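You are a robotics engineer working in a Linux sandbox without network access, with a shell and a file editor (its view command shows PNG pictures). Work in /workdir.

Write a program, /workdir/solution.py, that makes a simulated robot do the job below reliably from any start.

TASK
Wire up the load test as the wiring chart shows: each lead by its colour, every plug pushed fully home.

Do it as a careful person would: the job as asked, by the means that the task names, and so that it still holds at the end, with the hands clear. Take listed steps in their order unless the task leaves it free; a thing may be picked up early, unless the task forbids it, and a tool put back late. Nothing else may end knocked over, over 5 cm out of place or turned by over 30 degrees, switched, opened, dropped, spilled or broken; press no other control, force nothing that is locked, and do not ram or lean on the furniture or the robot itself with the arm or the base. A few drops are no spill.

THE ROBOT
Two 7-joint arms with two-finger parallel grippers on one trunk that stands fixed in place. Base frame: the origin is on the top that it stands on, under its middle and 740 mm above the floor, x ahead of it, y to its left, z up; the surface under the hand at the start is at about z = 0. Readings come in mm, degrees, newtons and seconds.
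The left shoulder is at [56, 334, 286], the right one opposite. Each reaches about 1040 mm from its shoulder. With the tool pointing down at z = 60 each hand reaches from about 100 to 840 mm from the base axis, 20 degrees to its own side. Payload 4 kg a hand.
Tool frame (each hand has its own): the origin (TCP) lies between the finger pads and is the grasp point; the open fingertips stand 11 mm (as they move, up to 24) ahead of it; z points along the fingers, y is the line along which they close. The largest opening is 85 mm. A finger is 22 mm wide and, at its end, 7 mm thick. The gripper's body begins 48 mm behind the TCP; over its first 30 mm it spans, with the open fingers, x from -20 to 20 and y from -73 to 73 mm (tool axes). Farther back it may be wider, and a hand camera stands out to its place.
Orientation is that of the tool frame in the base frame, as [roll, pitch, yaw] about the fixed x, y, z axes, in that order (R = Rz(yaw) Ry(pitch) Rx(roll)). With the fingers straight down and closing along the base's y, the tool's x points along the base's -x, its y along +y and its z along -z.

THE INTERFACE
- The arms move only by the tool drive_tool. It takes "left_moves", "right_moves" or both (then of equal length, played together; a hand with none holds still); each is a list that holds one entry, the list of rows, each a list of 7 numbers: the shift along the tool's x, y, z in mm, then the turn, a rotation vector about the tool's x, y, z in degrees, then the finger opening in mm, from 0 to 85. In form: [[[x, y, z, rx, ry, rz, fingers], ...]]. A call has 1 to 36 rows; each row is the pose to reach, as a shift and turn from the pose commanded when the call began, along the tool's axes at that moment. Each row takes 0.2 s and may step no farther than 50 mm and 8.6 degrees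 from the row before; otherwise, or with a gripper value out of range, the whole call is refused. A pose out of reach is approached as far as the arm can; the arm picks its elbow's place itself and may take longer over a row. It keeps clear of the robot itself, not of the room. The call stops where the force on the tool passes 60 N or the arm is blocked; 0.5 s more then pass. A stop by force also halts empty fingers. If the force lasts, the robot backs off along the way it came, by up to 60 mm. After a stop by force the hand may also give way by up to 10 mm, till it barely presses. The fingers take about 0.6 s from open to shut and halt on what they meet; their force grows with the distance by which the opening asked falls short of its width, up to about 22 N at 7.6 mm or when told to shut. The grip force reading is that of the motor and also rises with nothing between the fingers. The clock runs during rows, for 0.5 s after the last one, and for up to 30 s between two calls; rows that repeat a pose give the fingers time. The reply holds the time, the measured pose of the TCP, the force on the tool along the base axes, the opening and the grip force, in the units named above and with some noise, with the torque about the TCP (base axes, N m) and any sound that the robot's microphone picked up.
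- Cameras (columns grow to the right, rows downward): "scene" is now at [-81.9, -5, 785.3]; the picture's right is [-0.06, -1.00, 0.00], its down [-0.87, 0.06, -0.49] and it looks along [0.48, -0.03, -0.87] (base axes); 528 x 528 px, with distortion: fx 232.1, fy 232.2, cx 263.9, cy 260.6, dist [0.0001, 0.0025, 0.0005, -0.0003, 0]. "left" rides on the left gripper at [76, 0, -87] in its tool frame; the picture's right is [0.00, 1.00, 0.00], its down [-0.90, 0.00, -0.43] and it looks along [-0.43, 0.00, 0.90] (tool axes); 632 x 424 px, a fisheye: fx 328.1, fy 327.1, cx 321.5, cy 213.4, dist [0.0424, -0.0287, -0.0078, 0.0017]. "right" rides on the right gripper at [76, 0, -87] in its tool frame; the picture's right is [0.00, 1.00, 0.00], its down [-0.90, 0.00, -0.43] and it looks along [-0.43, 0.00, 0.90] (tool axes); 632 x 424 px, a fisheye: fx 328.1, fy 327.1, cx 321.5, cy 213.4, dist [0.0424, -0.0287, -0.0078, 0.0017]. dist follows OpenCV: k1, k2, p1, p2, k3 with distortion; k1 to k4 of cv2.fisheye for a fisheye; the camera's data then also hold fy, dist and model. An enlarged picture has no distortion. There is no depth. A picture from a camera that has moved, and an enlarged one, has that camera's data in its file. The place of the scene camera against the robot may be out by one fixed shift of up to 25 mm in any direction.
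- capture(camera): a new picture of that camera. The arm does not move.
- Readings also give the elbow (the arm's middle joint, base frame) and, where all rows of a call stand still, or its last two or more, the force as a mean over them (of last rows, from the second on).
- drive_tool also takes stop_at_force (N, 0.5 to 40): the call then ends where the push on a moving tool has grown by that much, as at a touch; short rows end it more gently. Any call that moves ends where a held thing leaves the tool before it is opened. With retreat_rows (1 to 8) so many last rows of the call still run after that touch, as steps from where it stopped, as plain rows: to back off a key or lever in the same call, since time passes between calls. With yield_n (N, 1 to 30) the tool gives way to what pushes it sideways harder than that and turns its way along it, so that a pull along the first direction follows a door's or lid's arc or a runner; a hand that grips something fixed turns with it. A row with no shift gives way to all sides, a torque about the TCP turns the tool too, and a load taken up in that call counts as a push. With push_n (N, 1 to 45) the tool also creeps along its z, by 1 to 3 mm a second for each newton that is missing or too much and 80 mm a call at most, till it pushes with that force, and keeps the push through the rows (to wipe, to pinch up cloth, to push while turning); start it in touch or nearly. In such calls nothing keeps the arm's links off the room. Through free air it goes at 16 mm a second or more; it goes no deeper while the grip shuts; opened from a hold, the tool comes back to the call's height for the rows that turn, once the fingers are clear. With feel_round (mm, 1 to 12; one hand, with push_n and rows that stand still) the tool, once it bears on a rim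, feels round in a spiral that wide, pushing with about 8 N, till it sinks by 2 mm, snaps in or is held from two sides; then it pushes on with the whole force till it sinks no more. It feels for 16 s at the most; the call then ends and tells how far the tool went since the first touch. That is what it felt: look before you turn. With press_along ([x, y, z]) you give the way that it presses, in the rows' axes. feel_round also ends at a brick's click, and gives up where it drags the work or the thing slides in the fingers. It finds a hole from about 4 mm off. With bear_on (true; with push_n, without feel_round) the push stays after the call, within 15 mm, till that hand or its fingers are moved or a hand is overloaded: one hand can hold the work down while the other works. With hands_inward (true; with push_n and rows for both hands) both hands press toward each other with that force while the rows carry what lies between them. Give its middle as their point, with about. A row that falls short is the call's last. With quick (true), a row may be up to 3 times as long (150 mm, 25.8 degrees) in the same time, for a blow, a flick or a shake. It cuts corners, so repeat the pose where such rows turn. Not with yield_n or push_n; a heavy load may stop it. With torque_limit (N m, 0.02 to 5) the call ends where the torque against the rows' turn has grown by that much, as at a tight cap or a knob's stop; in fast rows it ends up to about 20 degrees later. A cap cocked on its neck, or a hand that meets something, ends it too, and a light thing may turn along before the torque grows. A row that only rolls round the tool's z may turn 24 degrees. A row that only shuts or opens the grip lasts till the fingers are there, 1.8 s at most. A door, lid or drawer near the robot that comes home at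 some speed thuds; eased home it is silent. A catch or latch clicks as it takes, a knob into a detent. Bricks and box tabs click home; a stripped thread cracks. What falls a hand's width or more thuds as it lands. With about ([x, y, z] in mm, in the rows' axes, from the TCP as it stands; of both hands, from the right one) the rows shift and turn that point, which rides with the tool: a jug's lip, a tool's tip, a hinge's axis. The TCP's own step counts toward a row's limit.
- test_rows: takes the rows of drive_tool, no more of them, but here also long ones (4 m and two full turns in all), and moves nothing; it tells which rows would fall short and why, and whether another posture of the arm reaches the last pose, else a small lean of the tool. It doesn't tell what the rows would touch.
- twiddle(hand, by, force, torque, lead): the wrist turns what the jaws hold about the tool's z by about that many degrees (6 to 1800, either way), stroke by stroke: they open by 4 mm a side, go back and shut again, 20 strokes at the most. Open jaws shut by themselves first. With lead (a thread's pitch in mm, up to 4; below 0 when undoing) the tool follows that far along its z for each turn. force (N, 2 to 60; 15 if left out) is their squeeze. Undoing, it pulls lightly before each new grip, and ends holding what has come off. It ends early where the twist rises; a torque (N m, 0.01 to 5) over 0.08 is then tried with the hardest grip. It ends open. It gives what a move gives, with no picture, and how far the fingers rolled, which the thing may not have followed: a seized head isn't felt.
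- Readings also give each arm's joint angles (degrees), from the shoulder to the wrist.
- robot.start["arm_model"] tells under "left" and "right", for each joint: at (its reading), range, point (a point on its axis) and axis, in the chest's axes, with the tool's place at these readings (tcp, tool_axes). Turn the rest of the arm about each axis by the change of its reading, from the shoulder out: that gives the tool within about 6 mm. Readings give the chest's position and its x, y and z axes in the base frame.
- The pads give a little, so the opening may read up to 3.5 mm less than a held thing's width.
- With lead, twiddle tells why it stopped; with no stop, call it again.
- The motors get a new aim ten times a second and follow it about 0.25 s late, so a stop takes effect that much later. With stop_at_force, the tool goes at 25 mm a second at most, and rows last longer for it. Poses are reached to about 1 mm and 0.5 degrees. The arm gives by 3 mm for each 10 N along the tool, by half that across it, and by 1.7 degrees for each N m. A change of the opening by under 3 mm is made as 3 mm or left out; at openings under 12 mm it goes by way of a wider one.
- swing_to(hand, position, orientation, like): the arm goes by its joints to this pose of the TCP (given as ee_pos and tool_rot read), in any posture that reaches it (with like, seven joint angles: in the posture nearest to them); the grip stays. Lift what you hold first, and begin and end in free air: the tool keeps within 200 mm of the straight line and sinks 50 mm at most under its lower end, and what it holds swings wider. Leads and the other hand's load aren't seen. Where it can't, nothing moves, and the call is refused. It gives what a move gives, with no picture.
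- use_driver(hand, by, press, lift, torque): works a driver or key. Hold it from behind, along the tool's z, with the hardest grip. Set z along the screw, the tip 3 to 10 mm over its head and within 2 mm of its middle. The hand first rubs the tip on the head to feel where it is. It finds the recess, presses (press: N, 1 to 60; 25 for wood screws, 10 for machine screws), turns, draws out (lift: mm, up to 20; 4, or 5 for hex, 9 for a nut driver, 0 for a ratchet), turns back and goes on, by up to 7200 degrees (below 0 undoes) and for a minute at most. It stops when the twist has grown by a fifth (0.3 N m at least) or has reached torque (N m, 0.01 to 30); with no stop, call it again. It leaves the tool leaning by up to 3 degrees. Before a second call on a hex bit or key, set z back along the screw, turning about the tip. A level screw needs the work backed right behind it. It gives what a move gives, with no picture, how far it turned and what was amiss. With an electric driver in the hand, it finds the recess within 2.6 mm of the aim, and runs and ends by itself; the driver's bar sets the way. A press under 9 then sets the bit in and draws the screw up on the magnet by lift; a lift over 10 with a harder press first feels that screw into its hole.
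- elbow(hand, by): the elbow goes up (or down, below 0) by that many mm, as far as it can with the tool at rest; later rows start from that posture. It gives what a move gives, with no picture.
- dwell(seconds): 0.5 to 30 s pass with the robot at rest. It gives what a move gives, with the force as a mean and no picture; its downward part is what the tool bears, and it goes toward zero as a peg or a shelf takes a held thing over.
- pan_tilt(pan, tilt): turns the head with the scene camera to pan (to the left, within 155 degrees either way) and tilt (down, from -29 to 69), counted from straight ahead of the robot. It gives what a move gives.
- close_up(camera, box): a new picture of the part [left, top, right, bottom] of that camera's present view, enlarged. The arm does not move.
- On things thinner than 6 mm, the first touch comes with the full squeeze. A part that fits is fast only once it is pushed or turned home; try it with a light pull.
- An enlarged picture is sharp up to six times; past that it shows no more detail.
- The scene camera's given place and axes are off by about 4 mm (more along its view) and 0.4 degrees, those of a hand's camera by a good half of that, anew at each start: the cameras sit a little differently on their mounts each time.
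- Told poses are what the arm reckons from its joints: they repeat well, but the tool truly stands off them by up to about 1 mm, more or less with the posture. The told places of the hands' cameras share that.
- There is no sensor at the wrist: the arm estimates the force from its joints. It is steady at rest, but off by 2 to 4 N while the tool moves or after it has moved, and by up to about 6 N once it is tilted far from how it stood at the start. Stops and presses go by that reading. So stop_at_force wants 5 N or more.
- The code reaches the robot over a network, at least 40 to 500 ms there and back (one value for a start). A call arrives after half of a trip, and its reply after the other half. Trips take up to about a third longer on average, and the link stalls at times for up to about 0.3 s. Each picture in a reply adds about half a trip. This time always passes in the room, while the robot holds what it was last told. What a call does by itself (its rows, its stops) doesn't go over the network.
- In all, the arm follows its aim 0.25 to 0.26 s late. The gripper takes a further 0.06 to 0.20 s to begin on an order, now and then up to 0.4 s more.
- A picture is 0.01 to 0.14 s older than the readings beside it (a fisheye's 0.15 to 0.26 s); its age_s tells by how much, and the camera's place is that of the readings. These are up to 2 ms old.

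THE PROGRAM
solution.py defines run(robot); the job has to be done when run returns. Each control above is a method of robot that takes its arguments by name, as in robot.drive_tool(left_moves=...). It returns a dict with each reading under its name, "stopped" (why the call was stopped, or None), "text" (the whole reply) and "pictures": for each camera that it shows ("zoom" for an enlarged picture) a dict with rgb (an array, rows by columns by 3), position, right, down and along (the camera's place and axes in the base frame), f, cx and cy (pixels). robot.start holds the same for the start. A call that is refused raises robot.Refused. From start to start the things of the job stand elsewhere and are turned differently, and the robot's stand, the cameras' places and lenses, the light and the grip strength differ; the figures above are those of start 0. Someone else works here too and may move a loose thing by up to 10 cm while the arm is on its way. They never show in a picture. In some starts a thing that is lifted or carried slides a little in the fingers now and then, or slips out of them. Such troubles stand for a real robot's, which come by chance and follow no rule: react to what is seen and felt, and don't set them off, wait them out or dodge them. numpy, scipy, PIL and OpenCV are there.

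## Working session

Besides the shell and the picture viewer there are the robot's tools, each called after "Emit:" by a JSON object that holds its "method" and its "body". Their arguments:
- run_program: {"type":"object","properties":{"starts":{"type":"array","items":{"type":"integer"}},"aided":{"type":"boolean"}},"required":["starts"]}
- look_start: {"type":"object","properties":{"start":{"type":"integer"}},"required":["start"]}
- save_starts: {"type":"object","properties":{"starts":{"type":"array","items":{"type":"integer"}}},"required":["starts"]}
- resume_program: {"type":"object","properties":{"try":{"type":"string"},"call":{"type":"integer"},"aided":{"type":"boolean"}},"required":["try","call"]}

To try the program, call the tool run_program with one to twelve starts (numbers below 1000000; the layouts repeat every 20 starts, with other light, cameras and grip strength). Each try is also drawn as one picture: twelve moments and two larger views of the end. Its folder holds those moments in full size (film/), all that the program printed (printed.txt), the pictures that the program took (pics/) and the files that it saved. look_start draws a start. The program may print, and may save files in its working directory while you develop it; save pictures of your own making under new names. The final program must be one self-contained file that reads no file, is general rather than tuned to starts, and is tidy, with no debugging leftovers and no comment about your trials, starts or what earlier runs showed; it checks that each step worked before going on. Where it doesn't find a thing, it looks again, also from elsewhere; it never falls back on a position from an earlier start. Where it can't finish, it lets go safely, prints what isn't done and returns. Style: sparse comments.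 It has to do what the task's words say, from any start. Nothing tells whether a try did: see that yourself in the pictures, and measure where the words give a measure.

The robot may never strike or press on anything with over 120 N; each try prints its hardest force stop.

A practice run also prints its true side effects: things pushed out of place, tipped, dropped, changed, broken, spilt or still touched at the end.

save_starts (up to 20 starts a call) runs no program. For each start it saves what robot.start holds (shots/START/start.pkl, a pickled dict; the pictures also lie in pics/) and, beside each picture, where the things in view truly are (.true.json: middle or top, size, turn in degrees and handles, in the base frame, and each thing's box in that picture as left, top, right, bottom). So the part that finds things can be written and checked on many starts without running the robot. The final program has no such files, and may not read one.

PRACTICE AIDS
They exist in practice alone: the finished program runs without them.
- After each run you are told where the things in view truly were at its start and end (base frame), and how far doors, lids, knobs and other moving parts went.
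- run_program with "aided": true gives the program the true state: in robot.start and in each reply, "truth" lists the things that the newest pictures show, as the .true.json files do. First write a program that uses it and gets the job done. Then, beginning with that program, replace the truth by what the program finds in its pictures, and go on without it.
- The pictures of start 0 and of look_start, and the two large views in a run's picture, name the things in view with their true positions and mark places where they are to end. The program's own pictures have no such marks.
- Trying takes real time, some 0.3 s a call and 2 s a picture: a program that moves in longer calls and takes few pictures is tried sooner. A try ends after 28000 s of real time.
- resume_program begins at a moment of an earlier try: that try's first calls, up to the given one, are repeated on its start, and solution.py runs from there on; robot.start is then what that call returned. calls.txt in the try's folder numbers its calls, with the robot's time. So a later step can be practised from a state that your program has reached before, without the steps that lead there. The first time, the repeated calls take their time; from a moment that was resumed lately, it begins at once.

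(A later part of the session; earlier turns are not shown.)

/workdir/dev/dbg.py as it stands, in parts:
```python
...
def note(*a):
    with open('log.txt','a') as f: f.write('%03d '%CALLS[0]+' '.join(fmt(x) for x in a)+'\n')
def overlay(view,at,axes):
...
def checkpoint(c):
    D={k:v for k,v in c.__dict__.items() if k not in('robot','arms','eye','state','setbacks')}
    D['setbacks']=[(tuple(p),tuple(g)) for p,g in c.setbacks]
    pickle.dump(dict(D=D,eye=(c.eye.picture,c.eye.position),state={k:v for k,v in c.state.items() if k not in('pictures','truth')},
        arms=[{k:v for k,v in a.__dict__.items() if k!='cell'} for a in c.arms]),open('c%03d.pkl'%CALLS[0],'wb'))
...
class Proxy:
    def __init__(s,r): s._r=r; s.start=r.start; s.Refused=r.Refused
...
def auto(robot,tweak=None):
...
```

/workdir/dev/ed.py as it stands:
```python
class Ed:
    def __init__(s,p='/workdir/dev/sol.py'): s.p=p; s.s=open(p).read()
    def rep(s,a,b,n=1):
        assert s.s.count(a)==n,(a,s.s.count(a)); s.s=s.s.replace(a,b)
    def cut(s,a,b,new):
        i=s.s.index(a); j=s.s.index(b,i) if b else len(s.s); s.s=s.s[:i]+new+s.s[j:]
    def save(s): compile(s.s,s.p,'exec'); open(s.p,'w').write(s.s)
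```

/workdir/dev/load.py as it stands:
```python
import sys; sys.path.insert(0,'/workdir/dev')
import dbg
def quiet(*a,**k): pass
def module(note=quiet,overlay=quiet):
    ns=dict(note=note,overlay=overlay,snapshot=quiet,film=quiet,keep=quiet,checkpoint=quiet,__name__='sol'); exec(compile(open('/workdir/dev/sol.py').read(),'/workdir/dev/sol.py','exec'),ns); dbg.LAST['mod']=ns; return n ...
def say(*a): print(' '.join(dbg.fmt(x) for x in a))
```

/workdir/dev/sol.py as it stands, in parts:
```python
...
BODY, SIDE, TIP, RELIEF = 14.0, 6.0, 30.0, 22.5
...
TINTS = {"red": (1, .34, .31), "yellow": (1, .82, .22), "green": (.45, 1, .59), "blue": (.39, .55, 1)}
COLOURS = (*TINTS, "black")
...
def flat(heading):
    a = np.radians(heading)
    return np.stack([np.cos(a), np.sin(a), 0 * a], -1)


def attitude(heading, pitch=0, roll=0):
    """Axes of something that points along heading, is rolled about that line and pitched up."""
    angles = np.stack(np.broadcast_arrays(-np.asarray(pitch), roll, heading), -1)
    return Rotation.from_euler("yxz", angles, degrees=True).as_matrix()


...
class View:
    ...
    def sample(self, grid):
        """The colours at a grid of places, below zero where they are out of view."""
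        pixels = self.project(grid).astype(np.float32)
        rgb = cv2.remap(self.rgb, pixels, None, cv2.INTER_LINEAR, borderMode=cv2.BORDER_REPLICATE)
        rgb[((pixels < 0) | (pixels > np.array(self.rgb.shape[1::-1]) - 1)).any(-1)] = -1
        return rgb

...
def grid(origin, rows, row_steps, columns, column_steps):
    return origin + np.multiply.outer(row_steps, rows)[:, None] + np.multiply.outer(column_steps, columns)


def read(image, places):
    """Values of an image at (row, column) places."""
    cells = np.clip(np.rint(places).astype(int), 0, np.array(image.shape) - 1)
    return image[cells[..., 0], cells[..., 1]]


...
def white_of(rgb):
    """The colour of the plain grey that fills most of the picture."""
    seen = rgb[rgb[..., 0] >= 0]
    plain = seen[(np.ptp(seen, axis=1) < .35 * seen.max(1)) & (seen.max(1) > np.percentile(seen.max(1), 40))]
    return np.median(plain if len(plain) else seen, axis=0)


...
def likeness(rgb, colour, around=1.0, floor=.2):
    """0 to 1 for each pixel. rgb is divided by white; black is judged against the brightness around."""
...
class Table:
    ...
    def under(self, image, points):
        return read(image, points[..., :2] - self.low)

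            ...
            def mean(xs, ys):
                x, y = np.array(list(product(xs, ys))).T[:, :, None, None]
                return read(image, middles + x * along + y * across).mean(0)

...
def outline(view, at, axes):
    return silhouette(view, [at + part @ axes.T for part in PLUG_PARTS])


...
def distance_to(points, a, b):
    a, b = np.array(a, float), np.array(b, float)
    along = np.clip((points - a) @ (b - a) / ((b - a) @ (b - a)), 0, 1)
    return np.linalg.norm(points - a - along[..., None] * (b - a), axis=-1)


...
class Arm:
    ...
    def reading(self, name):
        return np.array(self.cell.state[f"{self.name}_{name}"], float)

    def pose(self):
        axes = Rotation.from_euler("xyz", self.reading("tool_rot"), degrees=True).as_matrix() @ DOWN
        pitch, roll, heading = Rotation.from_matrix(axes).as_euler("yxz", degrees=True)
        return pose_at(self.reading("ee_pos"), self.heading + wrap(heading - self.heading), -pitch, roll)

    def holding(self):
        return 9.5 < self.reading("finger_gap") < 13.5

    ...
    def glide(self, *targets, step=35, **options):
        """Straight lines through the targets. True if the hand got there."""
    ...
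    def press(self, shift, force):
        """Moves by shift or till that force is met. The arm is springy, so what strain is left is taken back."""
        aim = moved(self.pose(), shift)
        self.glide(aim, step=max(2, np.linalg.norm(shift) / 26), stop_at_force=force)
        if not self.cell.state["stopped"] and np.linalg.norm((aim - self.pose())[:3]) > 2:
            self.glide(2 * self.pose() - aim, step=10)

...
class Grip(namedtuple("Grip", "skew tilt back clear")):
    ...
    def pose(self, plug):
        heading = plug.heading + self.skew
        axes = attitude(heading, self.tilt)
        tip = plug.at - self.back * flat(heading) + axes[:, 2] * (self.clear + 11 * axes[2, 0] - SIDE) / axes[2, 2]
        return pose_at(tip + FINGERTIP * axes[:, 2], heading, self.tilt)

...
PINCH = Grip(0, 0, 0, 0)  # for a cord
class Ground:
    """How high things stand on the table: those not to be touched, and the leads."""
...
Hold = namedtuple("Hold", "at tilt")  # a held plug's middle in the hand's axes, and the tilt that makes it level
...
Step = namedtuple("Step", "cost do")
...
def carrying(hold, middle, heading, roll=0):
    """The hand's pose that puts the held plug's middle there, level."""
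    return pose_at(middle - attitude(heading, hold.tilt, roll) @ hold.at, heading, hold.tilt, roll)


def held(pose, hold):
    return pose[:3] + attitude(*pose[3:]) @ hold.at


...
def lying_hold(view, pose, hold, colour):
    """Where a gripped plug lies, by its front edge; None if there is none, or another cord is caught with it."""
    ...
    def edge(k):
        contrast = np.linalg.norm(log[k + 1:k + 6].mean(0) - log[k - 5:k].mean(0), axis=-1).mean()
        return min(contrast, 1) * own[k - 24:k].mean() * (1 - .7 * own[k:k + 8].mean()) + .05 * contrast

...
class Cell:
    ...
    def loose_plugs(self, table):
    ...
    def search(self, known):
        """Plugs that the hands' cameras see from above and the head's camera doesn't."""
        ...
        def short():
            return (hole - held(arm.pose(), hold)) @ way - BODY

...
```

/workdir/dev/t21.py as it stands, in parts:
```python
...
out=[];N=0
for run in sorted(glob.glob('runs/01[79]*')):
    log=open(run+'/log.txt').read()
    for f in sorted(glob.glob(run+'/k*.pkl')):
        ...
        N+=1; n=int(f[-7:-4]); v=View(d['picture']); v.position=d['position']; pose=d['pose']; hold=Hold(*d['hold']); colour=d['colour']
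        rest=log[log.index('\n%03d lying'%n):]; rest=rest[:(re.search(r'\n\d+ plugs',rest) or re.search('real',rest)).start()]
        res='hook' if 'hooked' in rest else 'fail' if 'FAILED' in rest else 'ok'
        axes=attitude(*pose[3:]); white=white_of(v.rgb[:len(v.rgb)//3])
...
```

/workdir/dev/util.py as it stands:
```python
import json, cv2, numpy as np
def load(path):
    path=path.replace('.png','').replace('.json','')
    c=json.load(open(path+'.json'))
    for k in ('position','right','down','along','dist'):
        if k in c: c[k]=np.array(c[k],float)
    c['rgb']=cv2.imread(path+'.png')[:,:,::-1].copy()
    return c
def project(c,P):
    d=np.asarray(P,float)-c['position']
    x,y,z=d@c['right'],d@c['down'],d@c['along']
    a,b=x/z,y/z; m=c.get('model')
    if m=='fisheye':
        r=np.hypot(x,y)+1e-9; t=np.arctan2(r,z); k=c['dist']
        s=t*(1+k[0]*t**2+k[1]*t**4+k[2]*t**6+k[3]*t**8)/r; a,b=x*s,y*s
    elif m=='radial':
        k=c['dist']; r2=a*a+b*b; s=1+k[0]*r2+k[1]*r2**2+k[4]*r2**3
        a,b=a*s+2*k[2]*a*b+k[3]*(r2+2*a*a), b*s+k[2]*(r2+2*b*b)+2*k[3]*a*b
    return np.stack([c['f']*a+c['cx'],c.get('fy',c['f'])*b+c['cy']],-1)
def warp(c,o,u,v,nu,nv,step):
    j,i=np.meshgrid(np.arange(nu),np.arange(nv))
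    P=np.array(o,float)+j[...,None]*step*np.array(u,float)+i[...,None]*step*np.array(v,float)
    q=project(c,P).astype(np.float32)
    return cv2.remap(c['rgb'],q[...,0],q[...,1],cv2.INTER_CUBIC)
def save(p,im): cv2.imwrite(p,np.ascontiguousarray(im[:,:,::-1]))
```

View /workdir/dev/v.png

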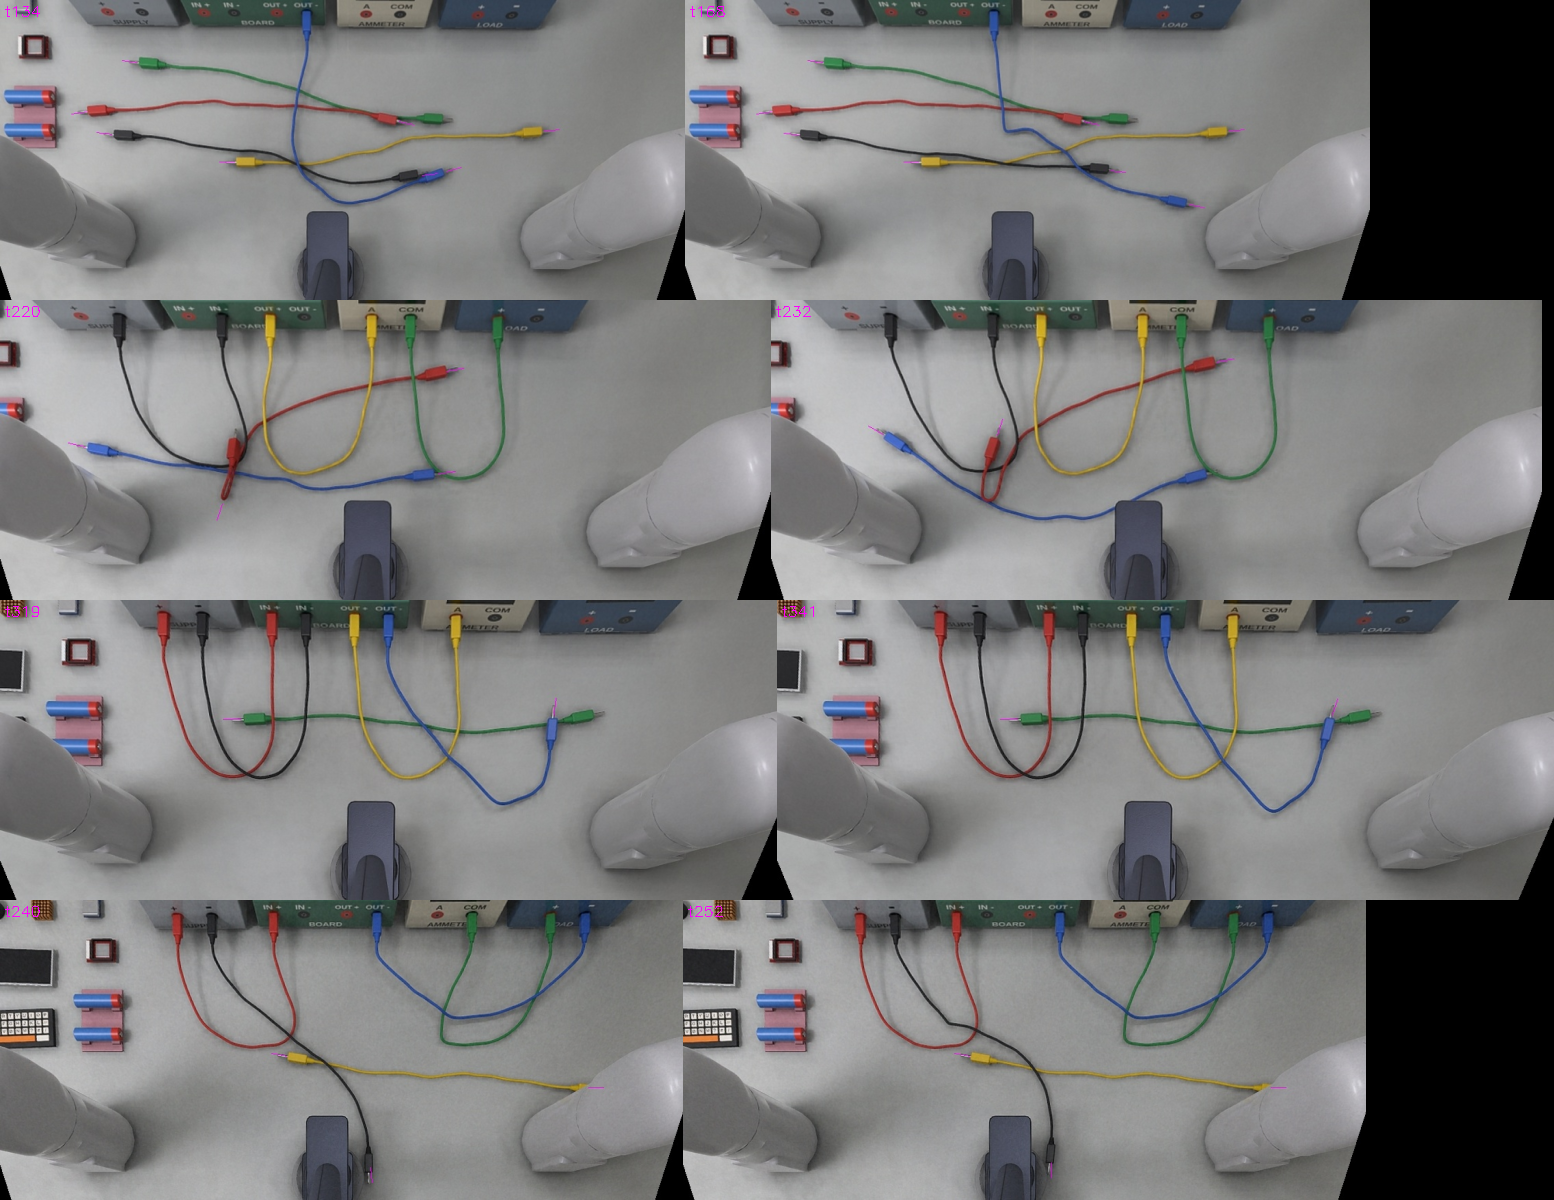

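```bash
cd /workdir; cat > /tmp/e2.py <<'E'
import sys; sys.path.insert(0,'/workdir/dev')
from ed import Ed
e=Ed()
# pins
e.rep("    def __init__(self, table, cell):\n","    def __init__(self, table, cell, plugs):\n")
e.rep("""        for socket in cell.done:
            hard[np""","""        for plug in plugs:
            soft[distance_to(table.places, *(plug.at + np.outer((BODY, TIP), flat(plug.heading)))) < 2.5] = 8
        for socket in cell.done:
            hard[np""")
e.rep("own = (abs(local[..., 0] + 3) < 26) & (abs(local[..., 1]) < 8.5)","own = (abs(local[..., 0] - 2) < 32) & (abs(local[..., 1]) < 8.5)")
e.rep("        ground, plugs = Ground(table, self), self.loose_plugs(table)\n","        plugs = self.loose_plugs(table)\n        self.ground = ground = Ground(table, self, plugs)\n")
e.rep("self.eye = self.sockets = self.surveyed = self.row = self.tops = self.chart = None","self.eye = self.sockets = self.surveyed = self.row = self.tops = self.chart = self.ground = None")
# setbacks
e.rep("""            failed = [grip for other, grip in self.setbacks
                      if other.colour == colour and np.linalg.norm(other.at - plug.at) < 25 and grip is not PINCH]
            grips = sorted((cost + sum(2.5 if abs(grip.skew - f.skew) < 15 else 1.5 for f in failed), grip)
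                           for cost, grip in ground.grips(plug))
""","""            failed = self.failed_grips(plug)
            grips = sorted((cost + sum(1.5 + .7 * (abs(grip.skew - f.skew) < 15) + .7 * (grip.tilt == f.tilt)
                                       for f in failed), grip) for cost, grip in ground.grips(plug))
""")
e.rep("""    def steps_for(self, ground, colour, plugs):""","""    def failed_grips(self, plug):
        return [grip for other, grip in self.setbacks
                if other.colour == plug.colour and np.linalg.norm(other.at - plug.at) < 25 and grip is not PINCH]

    def steps_for(self, ground, colour, plugs):""")
# cord over the plug
e.rep("""        note("closely", plug.at - expected.at, plug.heading - expected.heading, cover)  #dbg
        overlay(view, plug.at, attitude(plug.heading))  #dbg
        return plug if cover > .55 else None
""","""        hidden = foreign(view.rgb[outline(view, plug.at, attitude(plug.heading)) > 0] / table.white, plug.colour)
        note("closely", plug.at - expected.at, plug.heading - expected.heading, cover)  #dbg
        if hidden > .03: note("hidden", hidden)  #dbg
        overlay(view, plug.at, attitude(plug.heading))  #dbg
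        return plug if cover > .55 and hidden < .037 * (1 + len(self.failed_grips(expected))) else None
""")
e.rep("""def surroundings(rgb, width):""","""def foreign(rgb, colour, among=COLOURS):
    \"\"\"The share of these pixels that belongs to a lead of another colour.\"\"\"
    return np.max([likeness(rgb, other, .5) for other in among if other != colour], 0).mean()


def surroundings(rgb, width):""")
e.cut("""    top = view.sample(grid(front + ahead[best]""","""

def carried_hold""","""    top = grid(front + ahead[best] * along, along, np.arange(-28, -2, .5), across, np.arange(-6, 6, .5))
    fingers = grid(pose[:3] - 11 * axes[:, 0], axes[:, 2], np.arange(-12, 30, .5), across, np.r_[-18:-7:.5, 7.5:18.1:.5])
    caught = max(foreign(view.sample(top) / white, colour, TINTS), 2 * foreign(view.sample(fingers) / white, colour, TINTS))
    note("lying", ahead[best], caught, edge(best))  #dbg
    return hold._replace(at=hold.at + ahead[best] * level[:, 0]) if edge(best) > .25 and caught < .08 else None
""")
e.rep("""    level = attitude(0, -hold.tilt)
    along, across, up = (attitude(*pose[3:]) @ level).T
""","""    axes, level = attitude(*pose[3:]), attitude(0, -hold.tilt)
    along, across, up = (axes @ level).T
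""")
# regrip
e.rep("""            if force > 24 and arm.holding() and not self.snapped:
                arm.fingers(16, 0)
            if arm.holding() and not self.snapped:
                arm.press((force + 10) * way, force)
""","""            if force > 24 and arm.holding() and not self.snapped:
                arm.fingers(16)
                arm.glide(stalled, step=3, stop_at_force=8)
                arm.fingers(0)
            if arm.holding() and not self.snapped:
                arm.press((force + 10) * way, force)
                stalled = arm.pose()
""")
e.rep("""        for force in (24, 34):""","""        stalled = arm.pose()
        for force in (24, 34):""")
# haul
e.rep("""            best = (merit + headroom / 4 - 99 * (headroom < 60) - np.linalg.norm(places - spot.at, axis=1) / 30).argmax()
""","""            short = np.maximum(60 - headroom, 0)
            best = (merit + headroom / 4 - 3 * short - np.linalg.norm(places - spot.at, axis=1) / 30).argmax()
            if short[best] > 80:
                continue
""")
e.rep("Step(cost + 4, partial(self.haul","Step(cost + 4 + short[best] / 40, partial(self.haul")
e.rep("""if .5 < arm.reading("finger_gap") < 6 and""","""if .5 < arm.reading("finger_gap") < 4.3 and""")
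# set down
e.rep("""        \"\"\"Lays a plug that is still in the hand on the table, away from the units.\"\"\"
        here = arm.pose()
        down = carrying(hold, np.array([self.row - 120, np.clip(here[1], -230, 230), SIDE + 3]), here[3])
""","""        \"\"\"Lays a plug that is still in the hand on a clear spot of the table, away from the units.\"\"\"
        here = arm.pose()
        near = np.array([self.row - 120, np.clip(here[1], -230, 230), SIDE + 3])
        spots = grid(near, X, np.arange(-50, 21, 10.), Y, np.arange(-50, 51, 10.)).reshape(-1, 3)
        room = np.min([self.ground.table.under(self.ground.room, spots + k * flat(here[3])) for k in (-25, 0, 25)], 0)
        down = carrying(hold, spots[(np.minimum(room, 25) - np.linalg.norm(spots - near, axis=1) / 6).argmax()], here[3])
""")
e.save()
E
python /tmp/e2.py; sed -i "s/if k not in('robot','arms','eye','state','setbacks')/if k not in('robot','arms','eye','state','setbacks','ground')/" dev/dbg.py
cat > /tmp/t.py <<'E'
import sys; sys.path.insert(0,'/workdir/dev')
from load import *
import util,glob,re,numpy as np,cv2,pickle
S=[]
ns=module(lambda *a:S.append(a)); globals().update({k:v for k,v in ns.items() if k[0]!='_'})
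for run in sorted(glob.glob('runs/01[79]*')):
    log=open(run+'/log.txt').read()
    for f in sorted(glob.glob(run+'/k*.pkl')):
        d=pickle.load(open(f,'rb'))
        if not d['lying']: continue
        n=int(f[-7:-4]); v=View(d['picture']); v.position=d['position']; pose=d['pose']; hold=Hold(*d['hold']); colour=d['colour']
        rest=log[log.index('\n%03d lying'%n):]; rest=rest[:(re.search(r'\n\d+ plugs',rest) or re.search('real',rest)).start()]
        res='hook' if 'hooked' in rest else 'fail' if 'FAILED' in rest else 'ok'
        h=lying_hold(v,pose,hold,colour); s=S[-1]
        own=1
        if h and colour!='black':
            white=white_of(v.rgb[:len(v.rgb)//3]); along,across,up=(attitude(*pose[3:])@attitude(0,-hold.tilt)).T
            top=v.sample(grid(held(pose,h)+SIDE*up,along,np.arange(-12,12,.5),across,np.arange(-4.5,4.6,.5)))/white
            own=likeness(top,colour,1,.05).mean()
        if s[2]>.03 or s[3]<.35 or own<.88: print(run.split('start')[1],n,res,colour,'caught %.2f edge %.2f own %.2f'%(s[2],s[3],own))
E
python /tmp/t.py; cat dev/t11.py
```

```text
82 80 ok red caught 0.03 edge 1.03 own 1.00
82 192 ok blue caught 0.04 edge 1.03 own 1.00
84 308 fail green caught 0.01 edge 0.84 own 0.83
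84 624 fail green caught 0.01 edge 0.98 own 0.69
84 645 fail green caught 0.01 edge 1.05 own 0.77
84 676 fail green caught 0.00 edge 0.54 own 0.86
84 695 fail green caught 0.01 edge 0.95 own 0.68
89 390 fail blue caught 0.25 edge 0.37 own 1.00
90 90 fail black caught 0.01 edge 0.15 own 1.00
91 126 ok red caught 0.04 edge 0.62 own 0.99
91 265 ok green caught 0.00 edge 0.59 own 0.84
94 198 fail black caught 0.00 edge 0.12 own 1.00
95 127 fail red caught 0.37 edge 0.94 own 1.00
96 79 ok red caught 0.03 edge 0.89 own 0.99
96 136 ok green caught 0.00 edge 0.89 own 0.76
96 141 ok green caught 0.00 edge 0.93 own 0.77
100 141 ok red caught 0.03 edge 1.03 own 1.00
101 138 fail black caught 0.00 edge 0.22 own 1.00
101 200 fail black caught 0.20 edge 0.94 own 1.00
104 212 fail green caught 0.03 edge 1.03 own 0.94
104 342 fail green caught 0.00 edge 0.90 own 0.86
104 484 fail green caught 0.01 edge 0.94 own 0.61
104 505 fail green caught 0.01 edge 0.96 own 0.85
104 621 fail green caught 0.00 edge 1.01 own 0.84
104 652 fail green caught 0.00 edge 1.00 own 0.76
104 673 fail green caught 0.01 edge 0.84 own 0.67
104 736 fail green caught 0.04 edge 0.88 own 0.86
104 746 fail green caught 0.03 edge 1.02 own 0.76
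104 766 fail green caught 0.02 edge 0.84 own 0.86
104 774 fail green caught 0.02 edge 0.96 own 0.88
105 149 ok green caught 0.00 edge 0.72 own 0.73
106 213 fail green caught 0.31 edge 0.35 own 1.00
106 271 ok green caught 0.03 edge 0.82 own 0.92
107 91 ok red caught 0.00 edge 1.04 own 0.85
107 171 ok black caught 0.03 edge 0.47 own 1.00
108 148 ok green caught 0.00 edge 0.70 own 0.85
109 374 hook green caught 0.17 edge 0.99 own 1.00
109 379 hook green caught 0.19 edge 0.98 own 1.00
109 406 fail green caught 0.29 edge 0.91 own 1.00
109 440 ok green caught 0.00 edge 1.04 own 0.68
114 262 hook yellow caught 0.02 edge 0.70 own 0.68
117 128 fail green caught 0.04 edge 1.00 own 0.50
117 270 fail green caught 0.06 edge 1.03 own 0.62
117 611 fail green caught 0.37 edge 0.36 own 1.00
117 664 fail green caught 0.05 edge 0.96 own 0.98
118 78 ok green caught 0.00 edge 0.48 own 0.69
118 102 ok green caught 0.04 edge 1.04 own 0.95
# offline next_step from checkpoints: run, call numbers
import sys,glob,json,time,pickle; sys.path.insert(0,'dev')
from util import load as L
from load import *
def nt(*a):
    if a[0] in('steps','check','search'): say('   ',*a)
ns=module(nt); globals().update({k:v for k,v in ns.items() if not k.startswith('__')})
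for arg in sys.argv[1:]:
    run,_,ns_=arg.partition(':'); run=glob.glob(f'runs/*{run}')[-1]
    z=sorted(glob.glob(run+'/pics/*zoom.png')); zz=[f for f in z if json.load(open(f[:-3]+'json'))['position'][2]>700]
    cps=sorted(glob.glob(run+'/c*.pkl')); new='tries' in pickle.load(open(cps[0],'rb'))['D']; per=3 if new else 2
    zz=zz[len(zz)-per*len(cps):]
    for i,cp in enumerate(cps):
        if ns_ and cp[-7:-4] not in ns_.split(','): continue
        c=dbg.restore(ns,None,cp); V=[View(L(f),c.shift) for f in zz[per*i:per*i+2]]
        c.overview=lambda:V; c.follow_units=lambda:None; c.inspect=lambda s:s in c.done; c.search=lambda p:(say('    search'),p)[1]
        print(cp[9:]); t=time.time(); d=c.next_step()
        if d and d.func.__name__=='connect': p=d.args[0]; say('    ',p.arm.name,p.plug.colour,p.plug.at[:2],p.plug.heading,p.grip,p.socket,'slide',p.slide,'t',time.time()-t)
        elif d: say('    ',d.func.__name__,[a.name if isinstance(a,Arm) else a for a in d.args][:3],d.args[-1][-1] if d.func.__name__=='haul' else '',time.time()-t)
```

```bash
cd /workdir; cat > solution.py <<'E'
import sys; sys.path.insert(0,'/workdir/dev')
import dbg
def run(robot): dbg.auto(robot)
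E
ls runs/019_start119/c2[2-5]* runs/019_start109/c3*; python dev/t11.py 019_start119:026,028,240,236,237 019_start107:153 2>&1 | cut -c1-200
```

```text
runs/019_start109/c316.pkl
runs/019_start109/c338.pkl
runs/019_start109/c363.pkl
runs/019_start109/c385.pkl
runs/019_start109/c396.pkl
runs/019_start119/c237.pkl
runs/019_start119/c249.pkl
start119/c237.pkl
    steps ((haul 1.2) (connect 4.6) (connect 4.7) (connect 7.6))
     haul (right (black [141.0 -24.0 6.0] 220.0 0) [141.0 -24.0 24.0 -140.0 0.00 0.00]) [229.3 10.0 38.0 0.00 0.00 0.00] 2.3
```

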